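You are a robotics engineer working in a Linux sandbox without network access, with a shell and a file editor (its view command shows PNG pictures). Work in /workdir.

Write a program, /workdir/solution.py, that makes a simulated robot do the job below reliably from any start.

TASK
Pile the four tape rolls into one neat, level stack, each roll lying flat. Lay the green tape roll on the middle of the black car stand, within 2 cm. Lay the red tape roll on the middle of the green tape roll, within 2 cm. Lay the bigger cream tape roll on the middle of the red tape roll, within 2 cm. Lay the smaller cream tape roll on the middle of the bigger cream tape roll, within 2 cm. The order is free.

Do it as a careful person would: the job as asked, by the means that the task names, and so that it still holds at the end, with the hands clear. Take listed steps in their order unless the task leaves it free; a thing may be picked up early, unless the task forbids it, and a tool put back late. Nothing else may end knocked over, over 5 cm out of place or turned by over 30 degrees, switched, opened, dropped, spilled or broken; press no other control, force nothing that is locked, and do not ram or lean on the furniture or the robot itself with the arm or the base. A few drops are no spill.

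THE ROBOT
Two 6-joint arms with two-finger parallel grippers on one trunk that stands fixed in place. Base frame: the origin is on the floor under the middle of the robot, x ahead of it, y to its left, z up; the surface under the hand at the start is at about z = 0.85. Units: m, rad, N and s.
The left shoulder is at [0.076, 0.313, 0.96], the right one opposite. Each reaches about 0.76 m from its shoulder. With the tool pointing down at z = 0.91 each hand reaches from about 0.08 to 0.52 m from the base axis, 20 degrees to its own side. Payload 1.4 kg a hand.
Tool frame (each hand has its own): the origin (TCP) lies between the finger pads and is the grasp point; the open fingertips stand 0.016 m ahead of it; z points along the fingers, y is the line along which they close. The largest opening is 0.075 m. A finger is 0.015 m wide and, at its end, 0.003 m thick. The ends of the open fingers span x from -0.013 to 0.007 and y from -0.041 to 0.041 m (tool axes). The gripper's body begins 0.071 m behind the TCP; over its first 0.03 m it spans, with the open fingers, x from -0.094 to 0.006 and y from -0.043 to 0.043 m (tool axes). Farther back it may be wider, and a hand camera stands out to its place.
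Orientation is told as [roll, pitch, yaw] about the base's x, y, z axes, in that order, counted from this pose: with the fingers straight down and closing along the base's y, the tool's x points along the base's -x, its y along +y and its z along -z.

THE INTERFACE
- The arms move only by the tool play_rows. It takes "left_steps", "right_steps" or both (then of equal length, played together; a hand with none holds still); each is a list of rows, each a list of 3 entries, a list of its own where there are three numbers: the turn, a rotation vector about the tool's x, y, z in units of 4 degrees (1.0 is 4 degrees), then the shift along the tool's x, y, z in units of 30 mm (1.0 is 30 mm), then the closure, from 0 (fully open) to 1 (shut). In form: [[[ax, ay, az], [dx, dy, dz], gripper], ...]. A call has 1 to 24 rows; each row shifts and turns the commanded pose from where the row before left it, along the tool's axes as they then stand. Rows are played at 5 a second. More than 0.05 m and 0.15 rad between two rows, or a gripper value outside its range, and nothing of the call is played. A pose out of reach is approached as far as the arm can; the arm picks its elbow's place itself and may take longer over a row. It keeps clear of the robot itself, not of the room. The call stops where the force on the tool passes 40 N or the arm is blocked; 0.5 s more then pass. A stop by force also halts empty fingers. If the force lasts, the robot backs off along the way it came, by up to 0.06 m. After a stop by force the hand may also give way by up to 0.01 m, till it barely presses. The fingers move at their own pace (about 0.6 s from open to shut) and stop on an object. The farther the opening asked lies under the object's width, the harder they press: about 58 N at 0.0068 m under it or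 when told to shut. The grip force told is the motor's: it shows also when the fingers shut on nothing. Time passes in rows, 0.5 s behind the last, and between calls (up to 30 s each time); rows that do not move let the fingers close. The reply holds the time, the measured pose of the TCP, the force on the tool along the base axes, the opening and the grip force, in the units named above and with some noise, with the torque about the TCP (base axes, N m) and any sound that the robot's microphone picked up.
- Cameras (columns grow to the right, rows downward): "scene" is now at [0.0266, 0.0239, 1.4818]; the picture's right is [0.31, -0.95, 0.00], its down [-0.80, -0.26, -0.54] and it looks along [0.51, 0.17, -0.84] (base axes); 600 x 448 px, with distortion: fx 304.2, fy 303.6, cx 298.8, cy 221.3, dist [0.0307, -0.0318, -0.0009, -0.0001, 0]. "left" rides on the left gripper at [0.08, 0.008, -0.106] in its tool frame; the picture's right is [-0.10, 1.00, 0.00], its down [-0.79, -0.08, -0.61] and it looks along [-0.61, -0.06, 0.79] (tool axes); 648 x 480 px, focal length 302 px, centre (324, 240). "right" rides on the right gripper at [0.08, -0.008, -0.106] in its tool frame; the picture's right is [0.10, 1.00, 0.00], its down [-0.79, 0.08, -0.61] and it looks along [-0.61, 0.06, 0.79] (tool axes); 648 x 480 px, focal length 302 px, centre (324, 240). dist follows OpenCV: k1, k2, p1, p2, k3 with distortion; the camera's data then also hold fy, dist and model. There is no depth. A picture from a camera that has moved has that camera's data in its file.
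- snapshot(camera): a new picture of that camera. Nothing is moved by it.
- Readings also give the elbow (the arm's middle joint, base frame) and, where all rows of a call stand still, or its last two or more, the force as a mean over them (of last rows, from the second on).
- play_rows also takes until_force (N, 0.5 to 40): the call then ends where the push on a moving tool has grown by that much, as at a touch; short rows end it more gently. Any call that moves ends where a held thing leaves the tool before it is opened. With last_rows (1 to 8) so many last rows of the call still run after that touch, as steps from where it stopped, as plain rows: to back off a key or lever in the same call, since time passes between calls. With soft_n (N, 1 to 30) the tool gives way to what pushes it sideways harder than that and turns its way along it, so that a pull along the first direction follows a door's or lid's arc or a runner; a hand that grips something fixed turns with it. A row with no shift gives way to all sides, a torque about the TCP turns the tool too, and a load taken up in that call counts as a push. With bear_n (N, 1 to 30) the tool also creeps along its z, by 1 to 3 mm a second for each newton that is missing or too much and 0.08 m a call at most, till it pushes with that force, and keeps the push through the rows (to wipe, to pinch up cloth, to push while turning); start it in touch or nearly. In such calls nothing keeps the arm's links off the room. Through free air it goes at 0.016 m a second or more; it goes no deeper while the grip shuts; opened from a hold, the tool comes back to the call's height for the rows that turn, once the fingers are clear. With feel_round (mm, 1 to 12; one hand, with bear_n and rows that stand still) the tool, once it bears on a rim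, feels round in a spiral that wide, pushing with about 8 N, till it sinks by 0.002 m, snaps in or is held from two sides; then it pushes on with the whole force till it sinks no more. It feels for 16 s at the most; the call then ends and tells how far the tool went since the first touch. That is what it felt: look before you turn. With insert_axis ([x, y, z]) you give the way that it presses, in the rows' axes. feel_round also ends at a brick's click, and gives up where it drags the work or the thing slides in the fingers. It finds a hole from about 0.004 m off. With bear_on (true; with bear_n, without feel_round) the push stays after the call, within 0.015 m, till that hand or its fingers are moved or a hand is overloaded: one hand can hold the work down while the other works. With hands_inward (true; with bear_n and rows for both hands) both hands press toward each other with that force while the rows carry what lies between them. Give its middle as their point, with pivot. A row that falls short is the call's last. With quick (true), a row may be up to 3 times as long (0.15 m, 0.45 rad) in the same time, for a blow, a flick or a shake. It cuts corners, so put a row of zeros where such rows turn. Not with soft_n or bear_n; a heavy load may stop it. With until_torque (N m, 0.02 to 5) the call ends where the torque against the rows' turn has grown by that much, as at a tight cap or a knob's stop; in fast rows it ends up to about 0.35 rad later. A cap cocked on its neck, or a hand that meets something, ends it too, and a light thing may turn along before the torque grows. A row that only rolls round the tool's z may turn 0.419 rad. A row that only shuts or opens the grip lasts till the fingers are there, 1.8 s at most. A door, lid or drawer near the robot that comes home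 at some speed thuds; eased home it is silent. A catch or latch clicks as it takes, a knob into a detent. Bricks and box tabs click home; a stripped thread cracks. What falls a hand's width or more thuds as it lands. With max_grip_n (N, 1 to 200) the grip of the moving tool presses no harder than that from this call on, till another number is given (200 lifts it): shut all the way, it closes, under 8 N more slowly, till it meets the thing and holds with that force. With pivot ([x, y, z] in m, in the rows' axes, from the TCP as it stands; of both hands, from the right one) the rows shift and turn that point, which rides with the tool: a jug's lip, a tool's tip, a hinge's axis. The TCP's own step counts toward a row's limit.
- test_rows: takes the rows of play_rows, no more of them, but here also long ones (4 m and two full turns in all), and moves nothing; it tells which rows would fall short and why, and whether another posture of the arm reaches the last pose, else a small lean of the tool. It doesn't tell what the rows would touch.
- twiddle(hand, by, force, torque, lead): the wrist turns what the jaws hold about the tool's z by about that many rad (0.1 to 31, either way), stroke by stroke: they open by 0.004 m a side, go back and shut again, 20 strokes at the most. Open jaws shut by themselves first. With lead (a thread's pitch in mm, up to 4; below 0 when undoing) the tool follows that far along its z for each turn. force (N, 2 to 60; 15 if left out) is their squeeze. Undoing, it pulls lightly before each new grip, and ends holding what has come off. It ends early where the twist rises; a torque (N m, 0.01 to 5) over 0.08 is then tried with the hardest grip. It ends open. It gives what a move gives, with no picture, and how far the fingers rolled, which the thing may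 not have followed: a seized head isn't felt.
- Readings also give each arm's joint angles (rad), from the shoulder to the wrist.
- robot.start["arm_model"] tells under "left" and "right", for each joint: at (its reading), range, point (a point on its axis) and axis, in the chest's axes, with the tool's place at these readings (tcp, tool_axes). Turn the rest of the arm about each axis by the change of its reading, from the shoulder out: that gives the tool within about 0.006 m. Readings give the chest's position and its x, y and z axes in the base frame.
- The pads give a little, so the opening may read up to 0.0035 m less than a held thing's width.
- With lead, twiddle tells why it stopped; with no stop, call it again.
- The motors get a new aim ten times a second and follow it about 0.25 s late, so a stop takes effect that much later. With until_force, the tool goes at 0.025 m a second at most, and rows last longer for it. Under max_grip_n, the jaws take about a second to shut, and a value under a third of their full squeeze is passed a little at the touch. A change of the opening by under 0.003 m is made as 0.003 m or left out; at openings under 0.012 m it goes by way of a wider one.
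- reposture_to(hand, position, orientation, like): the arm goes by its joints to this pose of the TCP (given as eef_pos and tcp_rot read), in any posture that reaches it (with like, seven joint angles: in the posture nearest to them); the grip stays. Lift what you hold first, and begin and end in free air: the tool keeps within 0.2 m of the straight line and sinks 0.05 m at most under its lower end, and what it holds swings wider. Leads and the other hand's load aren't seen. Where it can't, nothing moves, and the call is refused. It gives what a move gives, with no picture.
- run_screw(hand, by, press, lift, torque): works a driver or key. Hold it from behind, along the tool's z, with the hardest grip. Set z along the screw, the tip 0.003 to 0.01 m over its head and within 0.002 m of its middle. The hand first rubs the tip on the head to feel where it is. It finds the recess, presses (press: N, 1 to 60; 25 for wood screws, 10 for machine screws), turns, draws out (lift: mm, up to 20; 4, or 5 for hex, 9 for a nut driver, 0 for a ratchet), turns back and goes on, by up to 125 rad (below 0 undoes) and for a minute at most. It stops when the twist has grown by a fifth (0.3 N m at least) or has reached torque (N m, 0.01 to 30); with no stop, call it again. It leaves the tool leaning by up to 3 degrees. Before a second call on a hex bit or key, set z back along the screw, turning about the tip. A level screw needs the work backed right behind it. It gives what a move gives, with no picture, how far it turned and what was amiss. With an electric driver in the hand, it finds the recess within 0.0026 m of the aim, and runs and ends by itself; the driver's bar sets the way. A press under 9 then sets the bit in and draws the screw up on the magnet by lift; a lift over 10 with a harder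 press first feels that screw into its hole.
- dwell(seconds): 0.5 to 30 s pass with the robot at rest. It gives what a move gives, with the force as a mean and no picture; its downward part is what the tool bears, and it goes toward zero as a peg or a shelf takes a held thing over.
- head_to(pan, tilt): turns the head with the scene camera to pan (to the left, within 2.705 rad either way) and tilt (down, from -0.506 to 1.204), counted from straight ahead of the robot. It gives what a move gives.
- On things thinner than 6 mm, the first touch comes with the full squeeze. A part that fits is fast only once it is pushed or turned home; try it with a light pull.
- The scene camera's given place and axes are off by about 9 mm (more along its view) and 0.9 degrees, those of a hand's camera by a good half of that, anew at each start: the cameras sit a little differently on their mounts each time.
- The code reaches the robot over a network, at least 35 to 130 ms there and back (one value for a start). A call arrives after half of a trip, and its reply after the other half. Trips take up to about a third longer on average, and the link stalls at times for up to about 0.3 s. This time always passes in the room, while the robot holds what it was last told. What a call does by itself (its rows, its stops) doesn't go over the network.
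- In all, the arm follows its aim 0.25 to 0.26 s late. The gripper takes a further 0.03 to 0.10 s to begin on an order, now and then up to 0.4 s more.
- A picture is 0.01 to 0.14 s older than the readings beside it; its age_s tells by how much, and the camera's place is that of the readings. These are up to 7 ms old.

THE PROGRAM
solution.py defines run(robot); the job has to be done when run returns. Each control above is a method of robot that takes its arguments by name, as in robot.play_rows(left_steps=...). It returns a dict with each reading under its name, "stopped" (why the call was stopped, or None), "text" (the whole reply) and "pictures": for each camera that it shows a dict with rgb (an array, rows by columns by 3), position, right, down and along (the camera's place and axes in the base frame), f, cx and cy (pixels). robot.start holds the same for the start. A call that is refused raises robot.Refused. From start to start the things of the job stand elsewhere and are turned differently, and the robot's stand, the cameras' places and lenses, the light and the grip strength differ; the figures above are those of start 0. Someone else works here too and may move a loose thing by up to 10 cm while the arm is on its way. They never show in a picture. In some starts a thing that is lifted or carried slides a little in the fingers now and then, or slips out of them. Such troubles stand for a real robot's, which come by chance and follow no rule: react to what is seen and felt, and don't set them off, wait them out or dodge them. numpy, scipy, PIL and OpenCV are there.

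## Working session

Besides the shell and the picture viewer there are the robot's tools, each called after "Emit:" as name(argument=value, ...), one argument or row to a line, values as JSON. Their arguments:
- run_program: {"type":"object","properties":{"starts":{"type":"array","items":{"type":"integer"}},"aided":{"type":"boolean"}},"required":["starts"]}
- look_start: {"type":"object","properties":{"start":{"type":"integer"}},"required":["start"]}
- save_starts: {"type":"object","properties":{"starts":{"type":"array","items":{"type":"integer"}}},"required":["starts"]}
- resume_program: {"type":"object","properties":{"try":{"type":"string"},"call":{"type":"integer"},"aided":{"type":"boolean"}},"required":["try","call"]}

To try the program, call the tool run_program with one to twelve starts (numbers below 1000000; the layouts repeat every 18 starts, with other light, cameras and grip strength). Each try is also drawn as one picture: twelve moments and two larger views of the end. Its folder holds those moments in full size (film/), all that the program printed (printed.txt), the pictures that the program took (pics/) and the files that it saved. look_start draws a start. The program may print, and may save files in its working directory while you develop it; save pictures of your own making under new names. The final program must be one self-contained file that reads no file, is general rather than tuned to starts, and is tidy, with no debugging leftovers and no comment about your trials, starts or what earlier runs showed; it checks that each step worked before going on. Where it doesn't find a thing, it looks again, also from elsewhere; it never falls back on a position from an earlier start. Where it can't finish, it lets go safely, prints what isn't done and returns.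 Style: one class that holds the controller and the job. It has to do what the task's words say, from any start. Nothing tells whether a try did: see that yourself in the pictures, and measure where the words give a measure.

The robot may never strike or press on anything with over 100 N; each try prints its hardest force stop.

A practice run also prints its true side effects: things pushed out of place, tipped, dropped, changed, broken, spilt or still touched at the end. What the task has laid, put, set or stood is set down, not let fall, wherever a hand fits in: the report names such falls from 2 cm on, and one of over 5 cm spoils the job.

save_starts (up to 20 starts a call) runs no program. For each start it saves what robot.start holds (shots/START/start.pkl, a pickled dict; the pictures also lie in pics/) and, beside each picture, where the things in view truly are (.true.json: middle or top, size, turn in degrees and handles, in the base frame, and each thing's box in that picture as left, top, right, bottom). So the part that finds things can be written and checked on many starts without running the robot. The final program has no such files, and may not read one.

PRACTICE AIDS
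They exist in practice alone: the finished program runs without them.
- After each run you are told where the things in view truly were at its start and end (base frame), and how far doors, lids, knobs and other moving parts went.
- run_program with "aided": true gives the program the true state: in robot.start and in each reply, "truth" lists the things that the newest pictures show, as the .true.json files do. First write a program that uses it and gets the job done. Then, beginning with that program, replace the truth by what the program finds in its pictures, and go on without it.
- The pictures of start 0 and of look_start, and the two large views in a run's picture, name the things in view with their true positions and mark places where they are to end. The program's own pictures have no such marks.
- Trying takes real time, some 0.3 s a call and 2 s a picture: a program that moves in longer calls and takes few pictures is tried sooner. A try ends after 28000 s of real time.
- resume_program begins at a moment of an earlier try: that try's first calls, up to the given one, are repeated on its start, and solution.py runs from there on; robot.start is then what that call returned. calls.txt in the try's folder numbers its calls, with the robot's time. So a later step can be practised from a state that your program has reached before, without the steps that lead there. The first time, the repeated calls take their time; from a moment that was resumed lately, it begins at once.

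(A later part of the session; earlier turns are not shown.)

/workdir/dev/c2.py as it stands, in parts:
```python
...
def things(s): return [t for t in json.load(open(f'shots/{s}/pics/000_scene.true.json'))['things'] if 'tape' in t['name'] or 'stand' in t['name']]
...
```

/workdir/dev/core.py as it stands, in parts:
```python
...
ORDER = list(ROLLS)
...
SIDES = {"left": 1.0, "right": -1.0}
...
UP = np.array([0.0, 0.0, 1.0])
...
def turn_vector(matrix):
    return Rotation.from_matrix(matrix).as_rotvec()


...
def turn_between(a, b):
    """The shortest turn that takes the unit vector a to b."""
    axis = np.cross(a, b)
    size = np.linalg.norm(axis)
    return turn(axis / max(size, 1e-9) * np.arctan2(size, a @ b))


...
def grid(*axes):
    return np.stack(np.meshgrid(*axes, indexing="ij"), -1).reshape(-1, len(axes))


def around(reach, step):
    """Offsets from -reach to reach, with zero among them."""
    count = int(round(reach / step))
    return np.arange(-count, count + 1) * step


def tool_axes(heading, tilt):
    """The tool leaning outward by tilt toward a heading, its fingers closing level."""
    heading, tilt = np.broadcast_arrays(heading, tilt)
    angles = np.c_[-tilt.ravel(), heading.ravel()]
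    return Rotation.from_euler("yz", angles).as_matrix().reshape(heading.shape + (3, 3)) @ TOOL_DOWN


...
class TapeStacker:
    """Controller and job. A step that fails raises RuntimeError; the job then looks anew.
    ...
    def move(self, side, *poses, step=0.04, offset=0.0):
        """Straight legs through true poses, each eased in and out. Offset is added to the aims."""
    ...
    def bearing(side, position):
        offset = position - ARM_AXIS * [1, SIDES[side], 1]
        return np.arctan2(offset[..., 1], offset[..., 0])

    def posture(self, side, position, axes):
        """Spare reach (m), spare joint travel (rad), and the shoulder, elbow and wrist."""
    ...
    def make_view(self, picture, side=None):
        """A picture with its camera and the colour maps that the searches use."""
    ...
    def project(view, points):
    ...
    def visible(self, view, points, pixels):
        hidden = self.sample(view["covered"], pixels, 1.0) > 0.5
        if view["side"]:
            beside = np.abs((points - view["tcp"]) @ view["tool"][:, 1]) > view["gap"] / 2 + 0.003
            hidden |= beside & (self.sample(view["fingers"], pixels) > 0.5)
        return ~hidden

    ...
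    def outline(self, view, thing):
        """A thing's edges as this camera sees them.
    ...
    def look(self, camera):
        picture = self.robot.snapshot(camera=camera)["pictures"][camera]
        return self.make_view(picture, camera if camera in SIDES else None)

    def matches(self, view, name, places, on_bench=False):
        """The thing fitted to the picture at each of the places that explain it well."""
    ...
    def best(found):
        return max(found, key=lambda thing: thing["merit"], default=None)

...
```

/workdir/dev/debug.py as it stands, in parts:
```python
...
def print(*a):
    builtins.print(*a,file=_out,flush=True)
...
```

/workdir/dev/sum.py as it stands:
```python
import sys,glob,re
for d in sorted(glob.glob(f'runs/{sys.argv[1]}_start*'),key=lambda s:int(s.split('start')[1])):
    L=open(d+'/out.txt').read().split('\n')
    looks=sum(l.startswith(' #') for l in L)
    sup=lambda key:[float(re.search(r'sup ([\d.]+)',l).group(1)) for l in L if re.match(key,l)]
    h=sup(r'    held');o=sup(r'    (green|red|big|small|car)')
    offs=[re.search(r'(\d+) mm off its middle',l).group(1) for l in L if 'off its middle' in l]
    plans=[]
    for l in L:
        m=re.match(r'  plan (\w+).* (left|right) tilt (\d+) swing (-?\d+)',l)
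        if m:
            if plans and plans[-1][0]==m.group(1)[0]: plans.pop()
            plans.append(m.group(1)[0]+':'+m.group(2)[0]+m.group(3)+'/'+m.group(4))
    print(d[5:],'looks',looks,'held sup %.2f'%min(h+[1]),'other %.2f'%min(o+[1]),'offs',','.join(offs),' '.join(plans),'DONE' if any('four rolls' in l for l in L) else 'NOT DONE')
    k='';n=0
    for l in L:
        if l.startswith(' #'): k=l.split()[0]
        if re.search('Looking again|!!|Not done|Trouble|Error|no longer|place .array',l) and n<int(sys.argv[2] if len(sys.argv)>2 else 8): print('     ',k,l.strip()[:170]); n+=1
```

```bash
cd /workdir; python3 dev/sum.py 006 5; grep -n "scene \[" runs/006_start17/out.txt | cut -c1-190; sed -n '/plan green/,/green roll lies/p' runs/006_start17/out.txt | sed -n '/place/,$p' | cut -c1-150
```

```text
006_start12 looks 58 held sup 0.81 other 0.81 offs 6,3,1,0 g:l24/0 r:l29/0 b:l33/0 s:l43/0 DONE
      #20 Looking again: the red roll is not where it was.
006_start13 looks 63 held sup 0.81 other 0.82 offs 4,6,2,4 g:l12/0 r:l12/-0 b:l43/0 s:r24/0 DONE
      #3 Looking again: the green roll is not where it was.
006_start14 looks 174 held sup 0.90 other 0.59 offs 2,2,1 g:l29/0 r:l33/0 b:l40/0 s:r24/-0 NOT DONE
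      #52 Looking again: the small cream roll is not where it was.
      #54 Looking again: the small cream roll is not where it was.
      #56 Looking again: the small cream roll is not where it was.
      #63 Looking again: the small cream roll is not where it was.
      #67 Looking again: the small cream roll is not where it was.
006_start17 looks 61 held sup 0.74 other 0.79 offs 3,3,0,1 g:l12/-55 r:l24/-0 b:l46/0 s:r46/0 DONE
      #3 Looking again: the green roll is not where it was.
1: #1 call 6 t=8 scene [('i', 0.417, 0.208, 0.859), ('c', 0.434, 0.021, 0.876), ('i', 0.573, 0.176, 0.859), ('m', 0.686, 0.15, 0.864), ('l', 0.678, -0.047, 0.856)]
10: #4 call 17 t=24 scene [('i', 0.446, 0.134, 0.859), ('c', 0.434, 0.021, 0.876), ('i', 0.573, 0.176, 0.859), ('m', 0.686, 0.15, 0.864), ('l', 0.678, -0.047, 0.856)]
55: #19 call 63 t=77 scene [('i', 0.433, 0.013, 0.911), ('c', 0.431, 0.016, 0.876), ('i', 0.573, 0.176, 0.859), ('m', 0.686, 0.15, 0.864), ('l', 0.678, -0.047, 0.856)]
95: #32 call 103 t=123 scene [('i', 0.433, 0.012, 0.911), ('c', 0.431, 0.016, 0.876), ('i', 0.436, 0.011, 0.93), ('m', 0.686, 0.15, 0.864), ('l', 0.678, -0.047, 0.856)]
133: #45 call 148 t=177 scene [('i', 0.433, 0.012, 0.911), ('c', 0.431, 0.016, 0.876), ('i', 0.436, 0.011, 0.93), ('m', 0.437, 0.01, 0.954), ('l', 0.678, -0.047, 0.856)]
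179: #61 call 202 t=237 scene [('i', 0.433, 0.013, 0.911), ('c', 0.431, 0.016, 0.876), ('i', 0.436, 0.011, 0.93), ('m', 0.438, 0.01, 0.954), ('l', 0.439, 0.011, 0.974)]
  place (None, np.float64(-0.6511758403920764))
 #11 call 40 t=54 left tcp [0.4135 0.0327 0.9957] F [-4.8, 4.4, -2.8] gap 0.0598
    held [0.4135 0.0327 0.9885] in tool [ 1.7 -0.   7. ] n [-0.236 -0.001 -0.972] tilt 0.3 sup 0.84
    car stand: [0.4347 0.0078 0.903 ] d [ 2.6 -8.7  1. ] sl 0 sup 0.88 shown 0.64 sc 0.72 lean [ 1.2  0.6 -0.3] mount [-0.7  3.6 -0.1]
 #12 call 45 t=60 left tcp [0.4356 0.0085 0.9423] F [2.9, -0.9, 0.9] gap 0.0598
    held [0.4354 0.0087 0.9352] in tool [ 1.8 -0.   6.8] n [-0.237  0.001 -0.971] tilt 0.2 sup 0.92
    car stand: [0.4335 0.009  0.9032] d [-1.2  1.2  0.2] sl 0 sup 0.86 shown 0.55 sc 0.72 lean [ 1.1  0.5 -0.3] 
 #13 call 49 t=63 left tcp [0.434  0.0092 0.9283] F [-4.1, 2.9, -1.3] gap 0.0598
    held [0.4337 0.0095 0.9215] in tool [2.  0.  6.5] n [-0.222 -0.001 -0.975] tilt 0.7 sup 0.90
    car stand: [0.433  0.0099 0.9031] d [-0.5  0.9 -0.1] sl 0 sup 0.84 shown 0.57 sc 0.72 lean [ 1.   0.5 -0.3] 
 #14 call 51 t=65 left tcp [0.4336 0.0094 0.924 ] F [2.1, 0.1, 0.9] gap 0.0598
    held [0.4333 0.0098 0.9172] in tool [2.  0.  6.5] n [-0.222 -0.001 -0.975] tilt 0.4 sup 0.91
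    car stand: [0.4334 0.0104 0.9031] d [0.4 0.5 0. ] sl 0 sup 0.89 shown 0.55 sc 0.72 lean [ 0.9  0.5 -0.2] 
 #15 call 53 t=66 left tcp [0.4337 0.0094 0.923 ] F [2.3, -1.2, 3.9] gap 0.0598
    held [0.4334 0.0097 0.9162] in tool [2.  0.  6.5] n [-0.222 -0.001 -0.975] tilt 0.6 sup 0.91
    car stand: [0.4337 0.0107 0.9026] d [ 0.2  0.3 -0.5] sl 0 sup 0.89 shown 0.55 sc 0.72 lean [ 0.6  0.5 -0.2] 
 #16 call 55 t=67 left tcp [0.4343 0.0105 0.9222] F [-4.7, 3.0, 1.7] gap 0.0598
    held [0.434  0.0108 0.9155] in tool [2.1 0.  6.5] n [-0.222 -0.001 -0.975] tilt 1.2 sup 0.91
    car stand: [0.4343 0.0117 0.9021] d [ 0.6  1.1 -0.5] sl 0 sup 0.84 shown 0.56 sc 0.72 lean [ 0.5  0.5 -0.1] 
 #17 call 57 t=68 left tcp [0.4349 0.0106 0.922 ] F [4.1, -4.2, 8.6] gap 0.0598
    held [0.4346 0.0109 0.9152] in tool [2.  0.  6.5] n [-0.222 -0.001 -0.975] tilt 1.4 sup 0.89
    car stand: [0.435  0.0119 0.9022] d [0.7 0.2 0.1] sl 0 sup 0.82 shown 0.57 sc 0.72 lean [ 0.4  0.5 -0.1] 
  gap 0.075 -> 0.0746 0.0
 #18 call 60 t=72 left tcp [0.4353 0.0104 0.9692] F [-5.5, 4.8, -3.2] gap 0.0746
    green roll: [0.4318 0.0044 0.914 ] d [-2.  -6.3 -1.5] sl 0 sup 0.98 shown 1.00 sc 1.00 lean [-0.2  2.9  0.1] mount [-0.6  3.7 -0.2]
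    car stand: [0.4296 0.0069 0.9029] d [-5.4 -5.   0.8] sl 2 sup 0.86 shown 0.64 sc 0.80 lean [-0.2  2.9  0.1] 
The green roll lies on the car stand, 3 mm off its middle.
```

```bash
cd /workdir; sed -n 10,31p runs/006_start17/out.txt | cut -c1-150; sed -n '/#50 call/,/#64 call/p' runs/006_start14/out.txt | sed -E 's/scene \[.*//; s/scene 3.*small/small/' | cut -c1-150; python3 - <<'E'
import pickle
L=pickle.load(open('runs/006_start17/log.pkl','rb'))
print([(l['k'],t['centre']) for l in L[:19] for t in l['truth'] if 'stand' in t['name']])
import cv2,numpy as np
a=[cv2.imread(f'runs/006_start14/v{k:03d}.jpg') for k in (51,52)]
s=cv2.resize(a[0][100:300,180:450],(648,480),interpolation=cv2.INTER_CUBIC)
cv2.imwrite('/tmp/h.png',np.hstack([s,a[1]]))
E
```

```text
 #4 call 17 t=24 scene [('i', 0.446, 0.134, 0.859), ('c', 0.434, 0.021, 0.876), ('i', 0.573, 0.176, 0.859), ('m', 0.686, 0.15, 0.864), ('l', 0.678, -0
    scene 0 car s [0.432 0.016 0.902] 0.89/1.00 | green [0.446 0.129 0.859] 0.84/0.97 | red r [0.575 0.171 0.859] 0.62/0.92 | big c [0.689 0.143 0.864
  plan green roll left tilt 12 swing -55
  gap 0.075 -> 0.0749 0.1
 #5 call 20 t=33 left tcp [0.4415 0.1563 0.9478] F [-4.6, 1.9, -1.9] gap 0.0749
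    green roll: [0.4461 0.1305 0.8593] d [ 0.5  1.7 -0.2] sl 0 sup 0.96 shown 1.00 sc 0.99 lean [ 1.6  2.  -0.4] mount [-0.7  3.7 -0. ]
  plan green roll left tilt 12 swing -55
 #6 call 24 t=37 left tcp [0.4465 0.1327 0.8956] F [1.3, 0.0, 1.2] gap 0.0749
    green roll: [0.4454 0.1293 0.8602] d [-0.7 -1.3  0.9] sl 0 sup 0.94 shown 1.00 sc 0.99 lean [ 1.7  1.9 -0.4] 
 #7 call 28 t=40 left tcp [0.4444 0.1313 0.8949] F [-3.5, 1.8, -1.8] gap 0.0749
    green roll: [0.445  0.1288 0.8608] d [-0.4 -0.5  0.6] sl 0 sup 0.94 shown 1.00 sc 0.99 lean [ 1.8  1.8 -0.4] 
 #8 call 32 t=44 left tcp [0.4448 0.1303 0.8964] F [2.4, -0.6, 1.7] gap 0.0749
    green roll: [0.4451 0.1294 0.8606] d [ 0.1  0.7 -0.2] sl 0 sup 0.95 shown 1.00 sc 0.99 lean [ 1.8  1.8 -0.4] 
 #9 call 35 t=46 left tcp [0.4456 0.1313 0.8712] F [0.5, 0.5, 1.2] gap 0.0749
    green roll: [0.4459 0.1303 0.8606] d [0.8 0.8 0. ] sl 0 sup 0.97 shown 1.00 sc 0.99 lean [ 1.6  1.6 -0.4] 
  gap 0.0 -> 0.0598 17.4
 #10 call 38 t=50 left tcp [0.4424 0.1317 0.9006] F [0.3, -0.4, -2.4] gap 0.0598
    held [0.4423 0.1316 0.8933] in tool [ 1.5 -0.   7.1] n [-0.233  0.003 -0.973] tilt 1.6 sup 0.87
  place (None, np.float64(-0.6511758403920764))
 #11 call 40 t=54 left tcp [0.4135 0.0327 0.9957] F [-4.8, 4.4, -2.8] gap 0.0598
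    held [0.4135 0.0327 0.9885] in tool [ 1.7 -0.   7. ] n [-0.236 -0.001 -0.972] tilt 0.3 sup 0.84
    car stand: [0.4347 0.0078 0.903 ] d [ 2.6 -8.7  1. ] sl 0 sup 0.88 shown 0.64 sc 0.72 lean [ 1.2  0.6 -0.3] mount [-0.7  3.6 -0.1]
 #50 call 173 t=187 
    small [ 0.71  -0.111  0.856] 0.37/0.78
  plan small cream roll right tilt 50 swing 0
  gap 0.054 -> 0.0542 0.2
 #51 call 176 t=195 right tcp [ 0.6817 -0.1226  0.9528] F [1.7, 0.3, 3.7] gap 0.0542
    small cream roll: [ 0.7178 -0.0879  0.84  ] d [  8.   23.3 -16.5] sl 0 sup 0.97 shown 1.00 sc 0.95 lean [-0.4 -2.1  0.4] mount [-6.8  4.   5.6]
  plan small cream roll right tilt 50 swing 0
 #52 call 181 t=201 right tcp [ 0.7026 -0.0924  0.8676] F [-4.8, -1.5, 0.7] gap 0.0542
Looking again: the small cream roll is not where it was.
 #53 call 186 t=210 
    small [ 0.714 -0.1    0.856] 0.30/0.74
  plan small cream roll right tilt 50 swing 0
  gap 0.054 -> 0.0542 0.0
 #54 call 189 t=217 right tcp [ 0.6811 -0.1131  0.9258] F [0.7, -0.9, -1.3] gap 0.0542
Looking again: the small cream roll is not where it was.
 #55 call 191 t=221 
    small [ 0.714 -0.1    0.856] 0.31/0.73
  plan small cream roll right tilt 50 swing 0
  gap 0.054 -> 0.0542 0.0
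 #56 call 194 t=228 right tcp [ 0.6816 -0.113   0.9258] F [4.7, 1.8, -1.5] gap 0.0542
Looking again: the small cream roll is not where it was.
 #57 call 196 t=233 
    scene 3 car s [ 0.479 -0.063  0.902] 0.91/0.63 | green [ 0.48  -0.065  0.912] 0.00/0.00 | red r [ 0.481 -0.067  0.931] 0.00/0.00 | big c [ 0.481 -
 #58 call 199 t=236 
    scene 3 car s [ 0.473 -0.072  0.902] 0.97/0.61 | green [ 0.474 -0.074  0.912] 0.00/0.00 | red r [ 0.475 -0.076  0.931] 0.00/0.00 | big c [ 0.475 -
 #59 call 202 t=239 
    scene 3 car s [ 0.482 -0.053  0.902] 0.93/0.70 | green [ 0.483 -0.054  0.912] 0.00/0.00 | red r [ 0.484 -0.056  0.931] 0.00/0.00 | big c [ 0.485 -
 #60 call 204 t=242 left tcp [0.4418 0.3025 1.0724] F [-7.7, 0.6, -5.9] gap 0.0678
  plan small cream roll right tilt 48 swing 0
  gap 0.054 -> 0.0542 0.1
 #61 call 208 t=251 right tcp [ 0.6705 -0.1369  0.963 ] F [4.6, 1.2, 3.4] gap 0.0542
    small cream roll: [ 0.7108 -0.0888  0.826 ] d [ 12.5  36.5 -36.9] sl 0 sup 0.94 shown 0.68 sc 0.51 lean [-0.7 -6.8  0.9] mount [-6.8  4.   5.6]
  plan small cream roll right tilt 48 swing -0
 #62 call 210 t=253 right tcp [ 0.6589 -0.1067  0.8967] F [9.0, 2.6, -0.7] gap 0.0542
    small cream roll: [ 0.7074 -0.0919  0.8091] d [ -3.4  -3.  -16.9] sl 0 sup 0.98 shown 1.00 sc 1.10 lean [-0.3 -7.6  0.5] mount [-6.8  4.   5.6]
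  plan small cream roll right tilt 46 swing 0
 #63 call 215 t=259 right tcp [ 0.6802 -0.1003  0.8575] F [0.0, 1.6, 5.7] gap 0.0542
Looking again: the small cream roll is not where it was.
 #64 call 220 t=268 
[(1, [0.434, 0.021, 0.876]), (2, [0.434, 0.021, 0.876]), (3, [0.434, 0.021, 0.876]), (4, [0.434, 0.021, 0.876]), (5, [0.434, 0.021, 0.876]), (6, [0.434, 0.021, 0.876]), (7, [0.434, 0.021, 0.876]), (8, [0.434, 0.021, 0.876]), (9, [0.434, 0.021, 0.876]), (10, [0.434, 0.021, 0.876]), (11, [0.434, 0.021, 0.876]), (12, [0.434, 0.021, 0.876]), (13, [0.434, 0.021, 0.876]), (14, [0.434, 0.021, 0.876]), (15, [0.434, 0.021, 0.876]), (16, [0.434, 0.021, 0.876]), (17, [0.434, 0.021, 0.876]), (18, [0.431, 0.016, 0.876]), (19, [0.431, 0.016, 0.876])]
```

View /tmp/h.png

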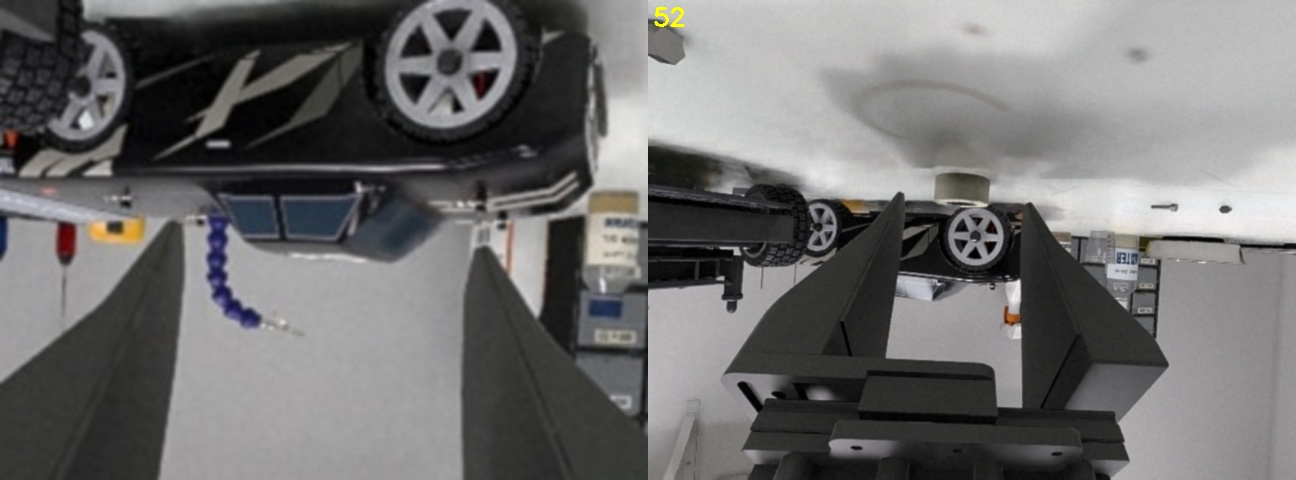

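```bash
cd /workdir; cat > dev/replay.py <<'E'
import sys,pickle,json,time,types,glob,copy
exec(open('dev/core.py').read())
np.set_printoptions(precision=4,suppress=True,linewidth=170)
mm=lambda v:np.round(np.asarray(v)*1e3,1)
def pic(f):
    p=json.load(open(f[:-4]+'.json')); p=dict(p.get('camera',p)) if isinstance(p.get('camera'),dict) else p
    p['rgb']=cv2.imread(f)[...,::-1].copy(); return p
_c={}
def load(run):
    if run not in _c:
        fs=[f for f in sorted(glob.glob(f'runs/{run}/pics/*.png'),key=lambda f:int(f.split('/')[-1].split('_')[0])) if not f.split('/')[-1].startswith('000')]
        _c[run]=(pickle.load(open(f'runs/{run}/log.pkl','rb')),fs)
    return _c[run]
def at(run,k):
    L,fs=load(run); l=copy.deepcopy(L[k-1])
    t=TapeStacker.__new__(TapeStacker)
    t.state=l['state'];t.hands=l['hands'];t.held=l['held'];t.things=l['things'];t.stack=l['stack'];t.scene_shifts=l['shifts'];t.false_leads=[];t.tries=dict.fromkeys(ORDER,0)
    v=t.make_view(pic(fs[k-1]),None if l['cam']=='scene' else l['cam'])
    if l['cam']=='scene' and t.scene_shifts: v['position']=v['position']+np.median(t.scene_shifts,axis=0)
    return t,v,l
def show(t,v,things,half=60,z=4):
    im=np.clip(v['image'][...,::-1]*190,0,255).astype(np.uint8)
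    c=np.clip(t.project(v,things[0]['at']).astype(int),half,np.array(im.shape[1::-1])-half)
    im=cv2.resize(im[c[1]-half:c[1]+half,c[0]-half:c[0]+half],None,fx=z,fy=z,interpolation=cv2.INTER_CUBIC)
    for th,col in zip(things,[(255,0,255),(255,255,0),(0,255,0)]):
        P=t.outline(v,th)[0];u=t.project(v,P);ok=t.visible(v,P[None],u[None])[0]
        for x in (u[ok]-c+half+0.5)*z-0.5: cv2.circle(im,tuple(np.round(x).astype(int).tolist()),1,col,-1)
    return im
def sheet(ims,n=3):
    while len(ims)%n and len(ims)>n: ims.append(ims[0]*0)
    cv2.imwrite('/tmp/h.png',np.vstack([np.hstack(ims[i:i+n]) for i in range(0,len(ims),n)]))
E
cat > /tmp/a.py <<'E'
exec(open('dev/replay.py').read())
ims=[]
for k in (51,61,62):
    t,v,l=at('006_start14',k); n='small cream roll'
    print(k,'known',t.things[n]['at'],'cam',v['position'],'lean',np.degrees(turn_vector(t.hands['right']['lean'])))
    offs=around(0.045,0.002)
    F=t.matches(v,n,t.things[n]['at']+grid(offs,offs,around(0.016,0.008)))
    for f in F: print('   ',f['at'],f['pose'][:,2],'%.2f %.2f'%(f['score'],f['support']),'dist',np.linalg.norm(f['at']-v['position']), 'true dist',np.linalg.norm([0.709,-0.086,0.8565]-v['position']))
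    ims.append(show(t,v,[t.best(F)],40,6))
sheet(ims)
E
python3 /tmp/a.py
```

```text
51 known [ 0.7098 -0.1111  0.8565] cam [ 0.5622 -0.1597  0.9605] lean [0. 0. 0.]
    [ 0.7141 -0.0901  0.8383] [0.0326 0.0193 0.9993] 0.95 0.97 dist 0.20705787836564213 true dist 0.19440958343325074
    [ 0.7103 -0.0917  0.8411] [0.0504 0.0272 0.9984] 0.56 0.81 dist 0.2020449212567597 true dist 0.19440958343325074
61 known [ 0.6983 -0.1254  0.8628] cam [ 0.5506 -0.1715  0.9757] lean [-0.36   -2.094   0.4337]
    [ 0.7002 -0.093   0.8219] [0.0762 0.0298 0.9966] 0.51 0.94 dist 0.22842866571917395 true dist 0.21589532969880948
62 known [ 0.7108 -0.0888  0.826 ] cam [ 0.542  -0.1478  0.916 ] lean [-0.7361 -6.7515  0.8572]
    [ 0.7059 -0.0914  0.8083] [ 0.0168 -0.0055  0.9998] 1.10 0.98 dist 0.2040278016741043 true dist 0.18771183275115202
    [ 0.6917 -0.0955  0.8168] [ 0.0724 -0.007   0.9973] 0.66 0.69 dist 0.18701558744710933 true dist 0.18771183275115202
```

View /tmp/h.png

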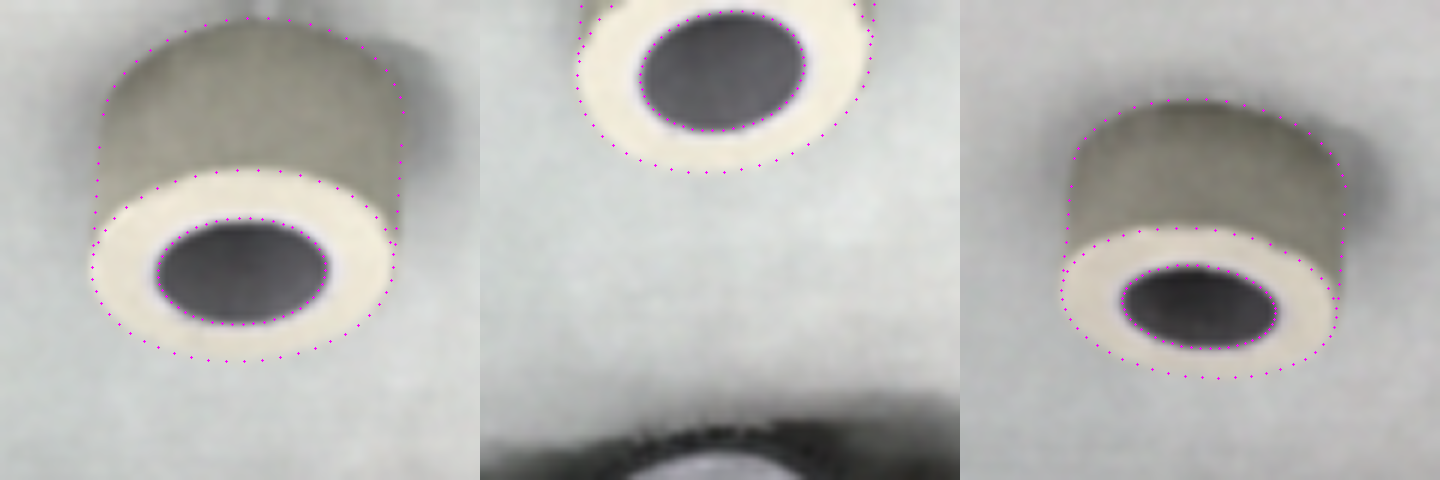

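```bash
cd /workdir; cat > /tmp/a.py <<'E'
exec(open('dev/replay.py').read())
L,fs=load('006_start14')
for k in (51,52,54,61,62,63):
    p=json.load(open(fs[k-1][:-4]+'.json')); s=L[k-1]['state']
    print(k,fs[k-1][-14:],{a:p[a] for a in p if a in('position','along','age_s','f')},s['right_tcp_rot'],s['right_joint angles'],s['right_force'],s['right_torque'])
cv2.imwrite('/tmp/h.png',np.vstack([np.hstack([cv2.imread(f'runs/006_start14/v{k:03d}.jpg')[:340] for k in ks]) for ks in ((51,54),(62,63))]))
E
python3 /tmp/a.py
```

```text
51 /203_right.png {'position': [0.5549, -0.1658, 0.9587], 'along': [0.9447, 0.327, -0.0276], 'f': 301.7, 'age_s': 0.028} [0.005, -0.887, 0.27] [0.279, 0.962, 0.0, 0.742, 0.552, 1.573, 0.005] [1.7, 0.3, 3.7] [0.01, 0.06, -0.04]
52 /209_right.png {'position': [0.5779, -0.1403, 0.8791], 'along': [0.9295, 0.3621, -0.0692], 'f': 301.7, 'age_s': 0.027} [-0.007, -0.847, 0.318] [0.314, 1.276, 0.0, 0.447, 0.574, 1.576, -0.002] [-4.8, -1.5, 0.7] [0.01, 0.05, 0.01]
54 /218_right.png {'position': [0.5559, -0.1574, 0.9446], 'along': [0.9339, 0.3354, -0.1238], 'f': 301.7, 'age_s': 0.044} [-0.011, -0.794, 0.293] [0.295, 1.176, 0.0, 0.372, 0.799, 1.583, 0.002] [0.7, -0.9, -1.3] [-0.01, 0.13, -0.04]
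61 /238_right.png {'position': [0.5436, -0.1773, 0.9792], 'along': [0.9463, 0.3063, -0.1038], 'f': 301.7, 'age_s': 0.036} [-0.009, -0.812, 0.26] [0.265, 0.991, 0.0, 0.597, 0.742, 1.583, 0.003] [4.6, 1.2, 3.4] [-0.02, 0.11, -0.02]
62 /241_right.png {'position': [0.5377, -0.153, 0.9306], 'along': [0.9059, 0.3513, -0.2364], 'f': 301.7, 'age_s': 0.031} [-0.021, -0.682, 0.326] [0.318, 1.203, 0.0, 0.377, 0.88, 1.587, -0.007] [9.0, 2.6, -0.7] [0.0, 0.16, -0.02]
63 /246_right.png {'position': [0.5576, -0.1477, 0.8843], 'along': [0.9152, 0.3591, -0.183], 'f': 301.7, 'age_s': 0.018} [-0.009, -0.731, 0.319] [0.312, 1.278, 0.0, 0.419, 0.714, 1.574, -0.005] [0.0, 1.6, 5.7] [-0.04, -0.05, -0.09]
```

View /tmp/h.png

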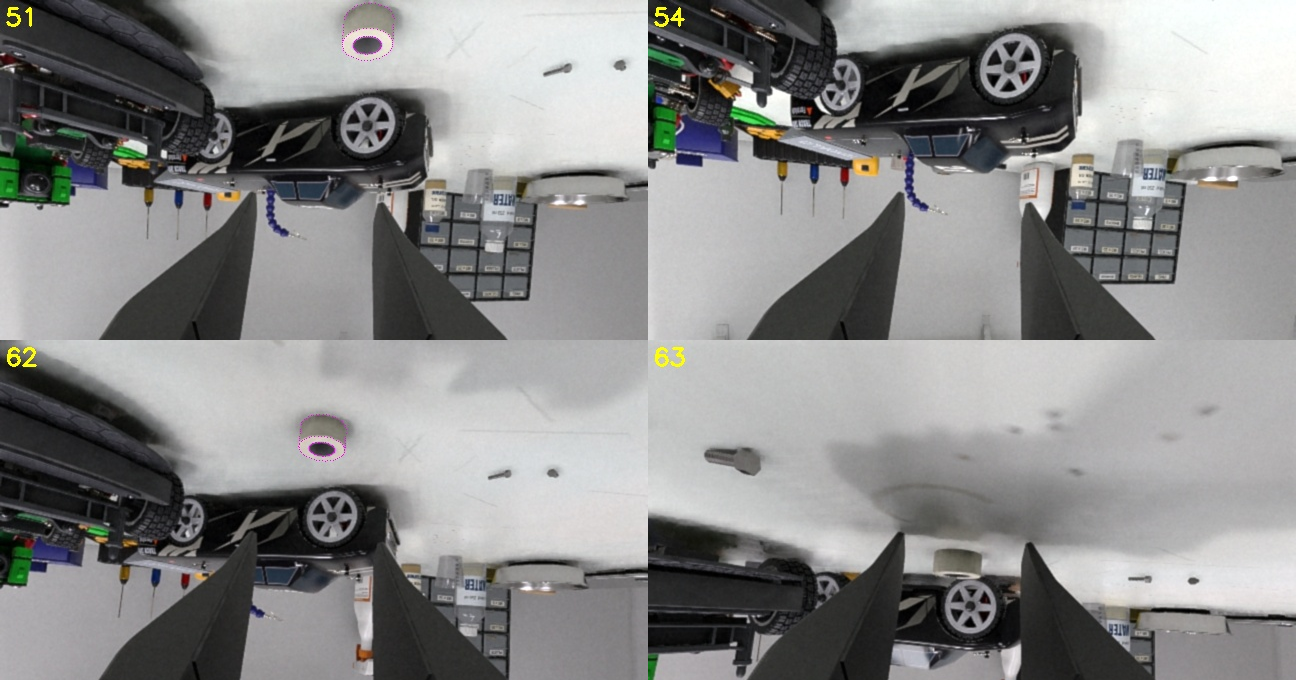

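```bash
cd /workdir; grep -n "" runs/006_start14/calls.txt | sed -n 184,192p | cut -c1-150; cat > solution.py <<'E'
import cv2,numpy as np
def run(robot):
    ims=[]
    for i in range(3):
        p=robot.snapshot(camera='right')['pictures']['right']; ims.append(p['rgb'][:300,:,::-1])
        s=robot.dwell(seconds=1.5); print(p['position'],p['along'],p['age_s'],s['right_eef_pos'],s['right_joint angles'],s['right_force'])
    for i in range(3):
        s=robot.play_rows(right_steps=[[[0,0,0],[0,0,-0.2],0.28],[[0,0,0],[0,0,0],0.28]])
        p=robot.snapshot(camera='right')['pictures']['right']; ims.append(p['rgb'][:300,:,::-1])
        print(p['position'],p['along'],p['age_s'],s['right_eef_pos'],s['right_joint angles'],s['right_force'])
    cv2.imwrite('m.png',np.vstack([np.hstack(ims[i:i+2]) for i in (0,2,4)]))
E
```

```text
184:184 208.8 s head_to
185:185 209.8 s dwell
186:186 209.9 s snapshot
187:187 212.4 s play_rows
188:188 216.8 s play_rows
189:189 216.9 s snapshot
190:190 221.3 s play_rows
191:191 221.4 s snapshot
192:192 224.0 s play_rows
```

Emit:
resume_program(
  try="runs/006_start14",
  call=188,
)

```text
start 14: the program ran to its end; ended at 226 s after 12 calls; force stops 0; side effects: none; picture: runs/007_start14/film.png
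truly, at the start (base frame, m): insulating tape middle [0.476, 0.16, 0.859], turned 9.0 degrees; car stand middle [0.479, -0.048, 0.876], turned 93.0 degrees; insulating tape middle [0.59, 0.207, 0.859], turned -16.0 degrees; masking tape roll middle [0.669, 0.219, 0.864], turned 148.0 degrees; lining tape roll middle [0.709, -0.086, 0.856], turned -17.0 degrees; front left wheel middle [0.737, -0.302, 0.88], turned to -0.0 degrees (shut 0.0, open 360.0); steering knuckle middle [0.742, -0.297, 0.881], turned to 0.0 degrees (shut 0.0, open 16.0); suspension arm middle [0.764, -0.278, 0.874], turned to -0.0 degrees (shut 0.0, open 7.0); servo lead middle [0.771, -0.363, 0.861], turned to -0.0 degrees (shut 0.0, open 50.0); suspension arm middle [0.805, -0.229, 0.874], turned to -0.0 degrees (shut 0.0, open 7.0); steering knuckle middle [0.818, -0.203, 0.881], turned to 0.0 degrees (shut 0.0, open 16.0); front right wheel middle [0.823, -0.198, 0.88], turned to 0.0 degrees (shut 0.0, open 360.0)
truly, at the end (base frame, m): insulating tape middle [0.481, -0.049, 0.911], turned -17.0 degrees; car stand middle [0.479, -0.048, 0.876], turned 93.0 degrees; insulating tape middle [0.482, -0.051, 0.93], turned -46.0 degrees; masking tape roll middle [0.482, -0.051, 0.954], turned 114.0 degrees; lining tape roll middle [0.709, -0.086, 0.856], turned -17.0 degrees; pickup wheel middle [0.793, -0.044, 0.878], turned to -0.0 degrees (shut 0.0, open 360.0); M3 by 12 screw middle [0.705, 0.049, 0.852], turned -15.0 degrees; steering knuckle middle [0.818, -0.203, 0.881], turned to 0.0 degrees (shut 0.0, open 16.0); front right wheel middle [0.823, -0.198, 0.88], turned to 0.0 degrees (shut 0.0, open 360.0); suspension arm middle [0.805, -0.229, 0.874], turned to -0.0 degrees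 (shut 0.0, open 7.0); suspension arm middle [0.764, -0.278, 0.874], turned to -0.0 degrees (shut 0.0, open 7.0); steering knuckle middle [0.742, -0.297, 0.881], turned to 0.0 degrees (shut 0.0, open 16.0); M3 by 8 screw middle [0.686, 0.078, 0.852], turned 70.0 degrees; front left wheel middle [0.737, -0.302, 0.88], turned to -0.0 degrees (shut 0.0, open 360.0); gyro gain dial middle [0.814, -0.27, 0.922], turned to 110.0 degrees (shut 0.0, open 220.0); model pickup middle [0.886, -0.072, 0.892], turned -53.0 degrees
truly, parts that move: front left wheel turns from 0 (shut) to 360 (open) degrees: -0 at the start, -0 to -0 on the way, -0 at the end; steering knuckle turns from 0 (shut) to 16 (open) degrees: 0 at the start, 0 to 0 on the way, 0 at the end; suspension arm turns from 0 (shut) to 7 (open) degrees: -0 at the start, -0 to -0 on the way, -0 at the end; servo lead turns from 0 (shut) to 50 (open) degrees: -0 at the start, -0 to -0 on the way, -0 at the end; suspension arm turns from 0 (shut) to 7 (open) degrees: -0 at the start, -0 to -0 on the way, -0 at the end; steering knuckle turns from 0 (shut) to 16 (open) degrees: 0 at the start, 0 to 0 on the way, 0 at the end; front right wheel turns from 0 (shut) to 360 (open) degrees: 0 at the start, 0 to 0 on the way, 0 at the end; pickup wheel turns from 0 (shut) to 360 (open) degrees: -0 at the start, -0 to -0 on the way, -0 at the end
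[ 0.5558 -0.1576  0.9449] [ 0.9339  0.3355 -0.1236] 0.034 [0.6834, -0.1121, 0.9292] [0.295, 1.183, 0.0, 0.358, 0.791, 1.583, 0.002] [7.4, 1.5, -0.3]
[ 0.5587 -0.1567  0.9459] [ 0.9356  0.3366 -0.1065] 0.016 [0.6825, -0.1122, 0.9264] [0.297, 1.183, 0.0, 0.367, 0.791, 1.583, 0.002] [6.7, 2.4, -0.6]
[ 0.5578 -0.1565  0.9444] [ 0.935   0.3364 -0.1126] 0.022 [0.6824, -0.1121, 0.9265] [0.297, 1.182, 0.0, 0.367, 0.791, 1.583, 0.002] [8.2, 2.2, -1.2]
[ 0.5581 -0.1565  0.9705] [ 0.94    0.3388 -0.0411] 0.04 [0.6831, -0.1118, 0.9605] [0.297, 1.065, 0.0, 0.503, 0.705, 1.583, 0.002] [-14.2, -3.9, -3.0]
[ 0.5505 -0.1588  0.9648] [ 0.9383  0.3386 -0.0712] 0.035 [0.6768, -0.1133, 0.9544] [0.297, 1.021, 0.0, 0.6, 0.668, 1.583, 0.0] [-10.1, -3.5, -3.5]
[ 0.544  -0.1608  0.9596] [ 0.9363  0.3381 -0.0955] 0.043 [0.6689, -0.1158, 0.9443] [0.297, 0.991, 0.0, 0.679, 0.653, 1.583, 0.0] [-9.6, -2.5, -4.5]
```

View /workdir/runs/007_start14/m.png

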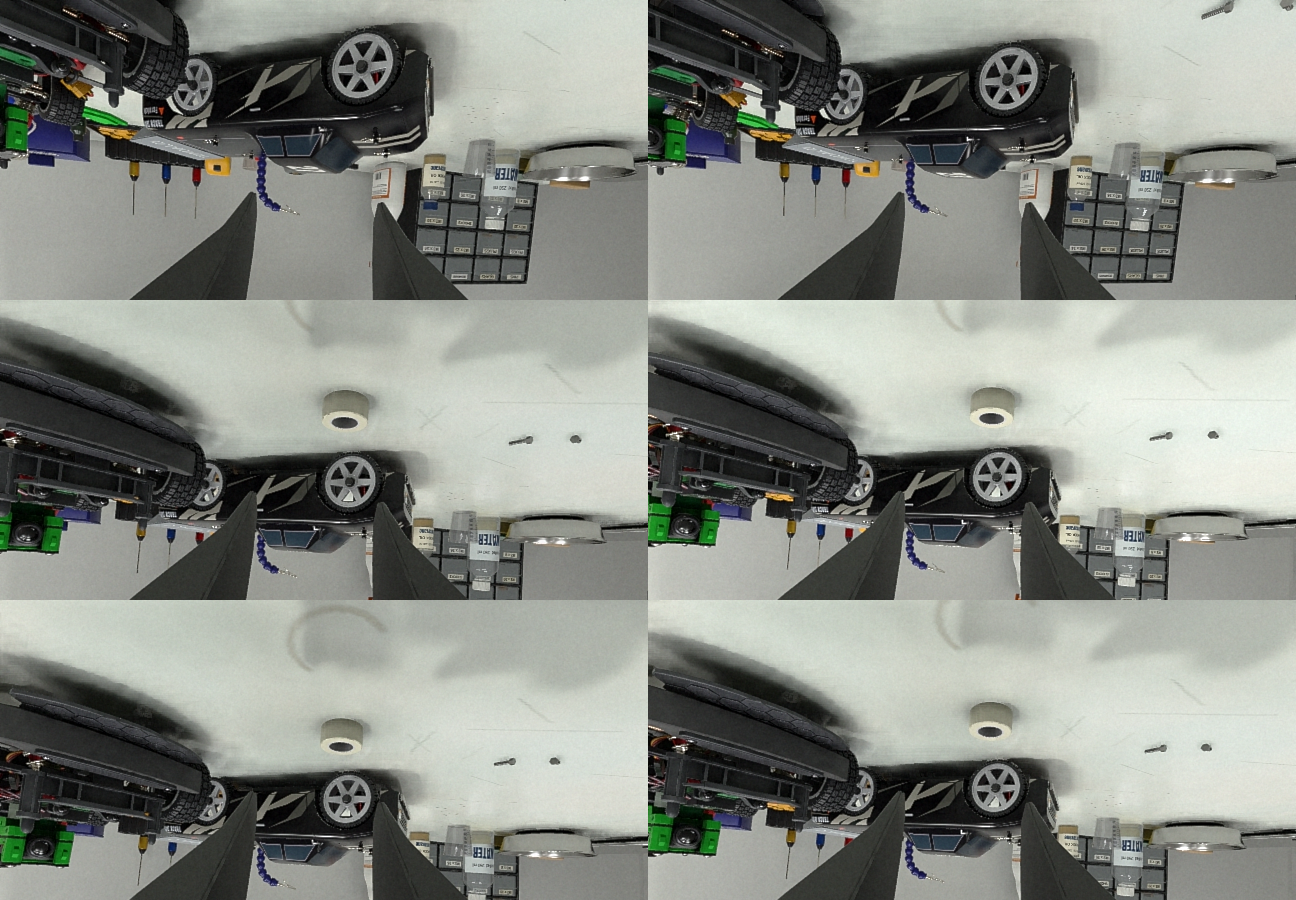

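```bash
cd /workdir; cat > solution.py <<'E'
import cv2,numpy as np
def run(robot):
    ims=[]
    for i in range(42):
        r=robot.snapshot(camera='right');p=r['pictures']['right']; ims.append(p['rgb'][:300,320:400,::-1])
        if i%7==6 and i>20: s=robot.dwell(seconds=2.0); print(s['time'],s['right_joint angles'])
        if i%3==0: print(i,r.get('time'),p['position'][2],p['along'][2])
    cv2.imwrite('m.png',np.vstack([np.hstack(ims[i:i+21]) for i in (0,21)]))
E
```

```text
(no output)
```

Emit:
resume_program(
  try="runs/006_start14",
  call=188,
)

```text
start 14: the program ran to its end; ended at 227 s after 45 calls; force stops 0; side effects: none; picture: runs/008_start14/film.png
truly, at the start (base frame, m): insulating tape middle [0.476, 0.16, 0.859], turned 9.0 degrees; car stand middle [0.479, -0.048, 0.876], turned 93.0 degrees; insulating tape middle [0.59, 0.207, 0.859], turned -16.0 degrees; masking tape roll middle [0.669, 0.219, 0.864], turned 148.0 degrees; lining tape roll middle [0.709, -0.086, 0.856], turned -17.0 degrees; front left wheel middle [0.737, -0.302, 0.88], turned to -0.0 degrees (shut 0.0, open 360.0); steering knuckle middle [0.742, -0.297, 0.881], turned to 0.0 degrees (shut 0.0, open 16.0); suspension arm middle [0.764, -0.278, 0.874], turned to -0.0 degrees (shut 0.0, open 7.0); servo lead middle [0.771, -0.363, 0.861], turned to -0.0 degrees (shut 0.0, open 50.0); suspension arm middle [0.805, -0.229, 0.874], turned to -0.0 degrees (shut 0.0, open 7.0); steering knuckle middle [0.818, -0.203, 0.881], turned to 0.0 degrees (shut 0.0, open 16.0); front right wheel middle [0.823, -0.198, 0.88], turned to 0.0 degrees (shut 0.0, open 360.0)
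truly, at the end (base frame, m): insulating tape middle [0.481, -0.049, 0.911], turned -17.0 degrees; car stand middle [0.479, -0.048, 0.876], turned 93.0 degrees; insulating tape middle [0.482, -0.051, 0.93], turned -46.0 degrees; masking tape roll middle [0.482, -0.051, 0.954], turned 114.0 degrees; lining tape roll middle [0.709, -0.086, 0.856], turned -17.0 degrees; pickup wheel middle [0.793, -0.044, 0.878], turned to -0.0 degrees (shut 0.0, open 360.0); body clip middle [0.813, -0.025, 0.921], turned -53.0 degrees; M3 by 12 screw middle [0.705, 0.049, 0.852], turned -15.0 degrees; steering knuckle middle [0.818, -0.203, 0.881], turned to 0.0 degrees (shut 0.0, open 16.0); front right wheel middle [0.823, -0.198, 0.88], turned to 0.0 degrees (shut 0.0, open 360.0); M3 by 8 screw middle [0.686, 0.078, 0.852], turned 70.0 degrees; gyro gain dial middle [0.814, -0.27, 0.922], turned to 110.0 degrees (shut 0.0, open 220.0); model pickup middle [0.886, -0.072, 0.892], turned -53.0 degrees; pickup wheel middle [0.889, -0.17, 0.878], turned to -0.0 degrees (shut 0.0, open 360.0); pickup shell middle [0.901, -0.091, 0.906], turned -53.0 degrees; rally car chassis middle [0.853, -0.31, 0.911], turned -39.0 degrees
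truly, parts that move: front left wheel turns from 0 (shut) to 360 (open) degrees: -0 at the start, -0 to -0 on the way, -0 at the end; steering knuckle turns from 0 (shut) to 16 (open) degrees: 0 at the start, 0 to 0 on the way, 0 at the end; suspension arm turns from 0 (shut) to 7 (open) degrees: -0 at the start, -0 to -0 on the way, -0 at the end; servo lead turns from 0 (shut) to 50 (open) degrees: -0 at the start, -0 to -0 on the way, -0 at the end; suspension arm turns from 0 (shut) to 7 (open) degrees: -0 at the start, -0 to -0 on the way, -0 at the end; steering knuckle turns from 0 (shut) to 16 (open) degrees: 0 at the start, 0 to 0 on the way, 0 at the end; front right wheel turns from 0 (shut) to 360 (open) degrees: 0 at the start, 0 to 0 on the way, 0 at the end; pickup wheel turns from 0 (shut) to 360 (open) degrees: -0 at the start, -0 to -0 on the way, -0 at the end
0 None 0.9449 -0.1236
3 None 0.9397 -0.1306
6 None 0.9375 -0.1397
9 None 0.9391 -0.1361
12 None 0.941 -0.1296
15 None 0.9409 -0.1295
18 None 0.9457 -0.1169
21 None 0.9462 -0.1066
24 None 0.946 -0.1072
221.1 [0.297, 1.183, 0.0, 0.367, 0.791, 1.583, 0.002]
27 None 0.9461 -0.1062
30 None 0.9445 -0.1123
33 None 0.9446 -0.1123
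224.1 [0.297, 1.182, 0.0, 0.367, 0.791, 1.583, 0.002]
36 None 0.9447 -0.1122
39 None 0.9447 -0.1122
227.0 [0.297, 1.182, 0.0, 0.368, 0.789, 1.583, 0.002]
```

View /workdir/runs/008_start14/m.png

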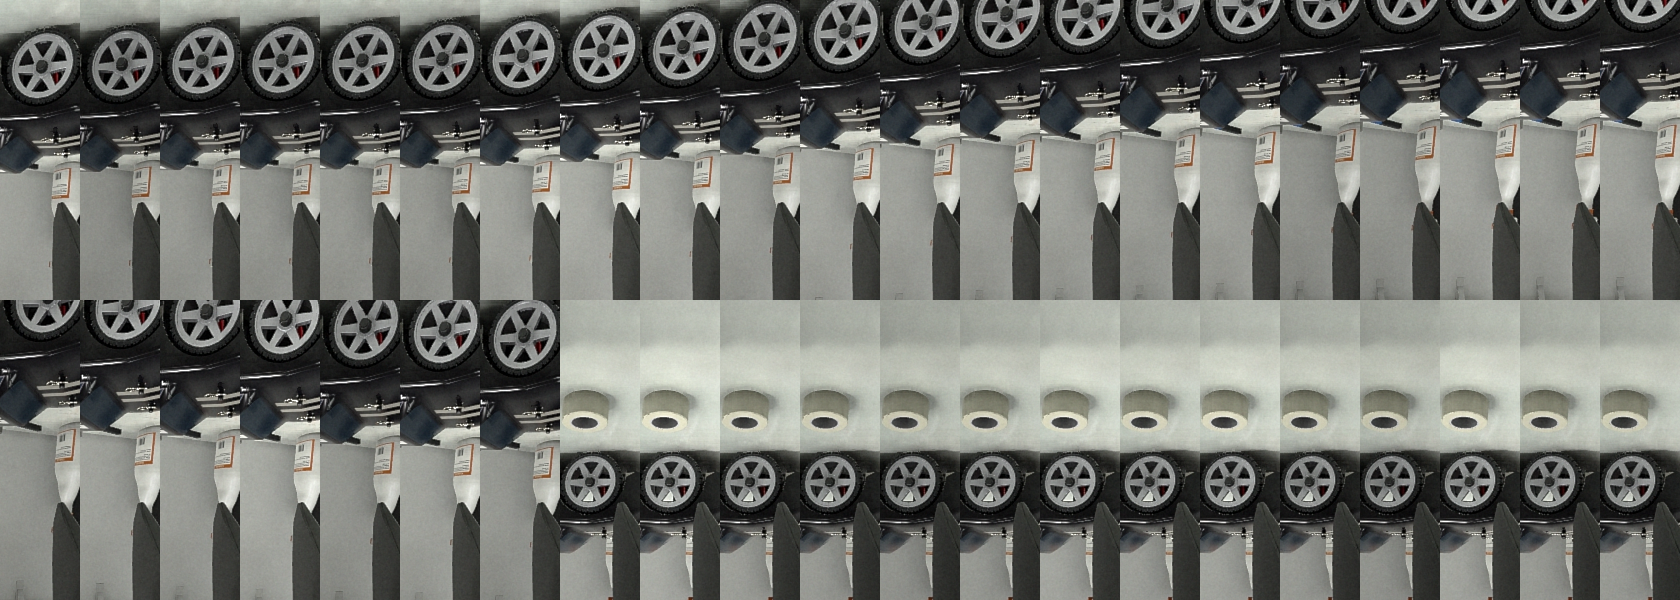

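```bash
cd /workdir; cat > dev/exp1.py <<'E'
def run(robot):
    np.set_printoptions(precision=4,suppress=True,linewidth=170)
    s=robot.dwell(seconds=0.5); s['pictures']={c:robot.snapshot(camera=c)['pictures'][c] for c in SIDES}
    robot.start.update(s)
    t=TapeStacker(robot); side='right'; n='small cream roll'; true=np.array([0.709,-0.086,0.8565])
    t.hands[side]['closure']=0.28
    f=open('out.txt','w')
    def meas(tag):
        v=t.look(side); o=around(0.05,0.002)
        th=t.best(t.matches(v,n,true+grid(o,o,around(0.04,0.01))))
        q=t.state['right_joint angles']
        if not th: print(tag,'none',q[3],file=f,flush=True); return
        up=turn_between(th['pose'][:,2],UP); at=v['tcp']+up@(th['at']-v['tcp'])
        print(tag,'q3 %.2f'%q[3],'read',v['tcp'],'real-read',np.round((true-at)*1e3,1),'rot',np.degrees(turn_vector(v['tool'].T@turn_vector(up)[:,None].ravel()*0+np.eye(3)@turn_vector(up)) if False else turn_vector(up)).round(1),'%.2f'%th['support'],file=f,flush=True)
    b=t.bearing(side,true); out=np.array([np.cos(b),np.sin(b),0]); ax=tool_axes(b,np.radians(46))
    for back in (0.12,0.07,0.045,0.03,0.022,0.017,0.03,0.07):
        p=true-back*out; p[2]=0.91
        print('spare',t.posture(side,p,ax)[0],file=f)
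        t.move(side,(p,ax),step=0.045)
        meas(f'{back} t0'); t.state=robot.dwell(seconds=1.0); meas(f'{back} t1'); t.state=robot.dwell(seconds=4.0); meas(f'{back} t5')
E
sed -i "s/np.degrees(turn_vector(v\['tool'\].*else turn_vector(up))/np.degrees(turn_vector(up))/" dev/exp1.py; cat dev/core.py dev/exp1.py > solution.py; python3 -m py_compile solution.py
```

```text
(no output)
```

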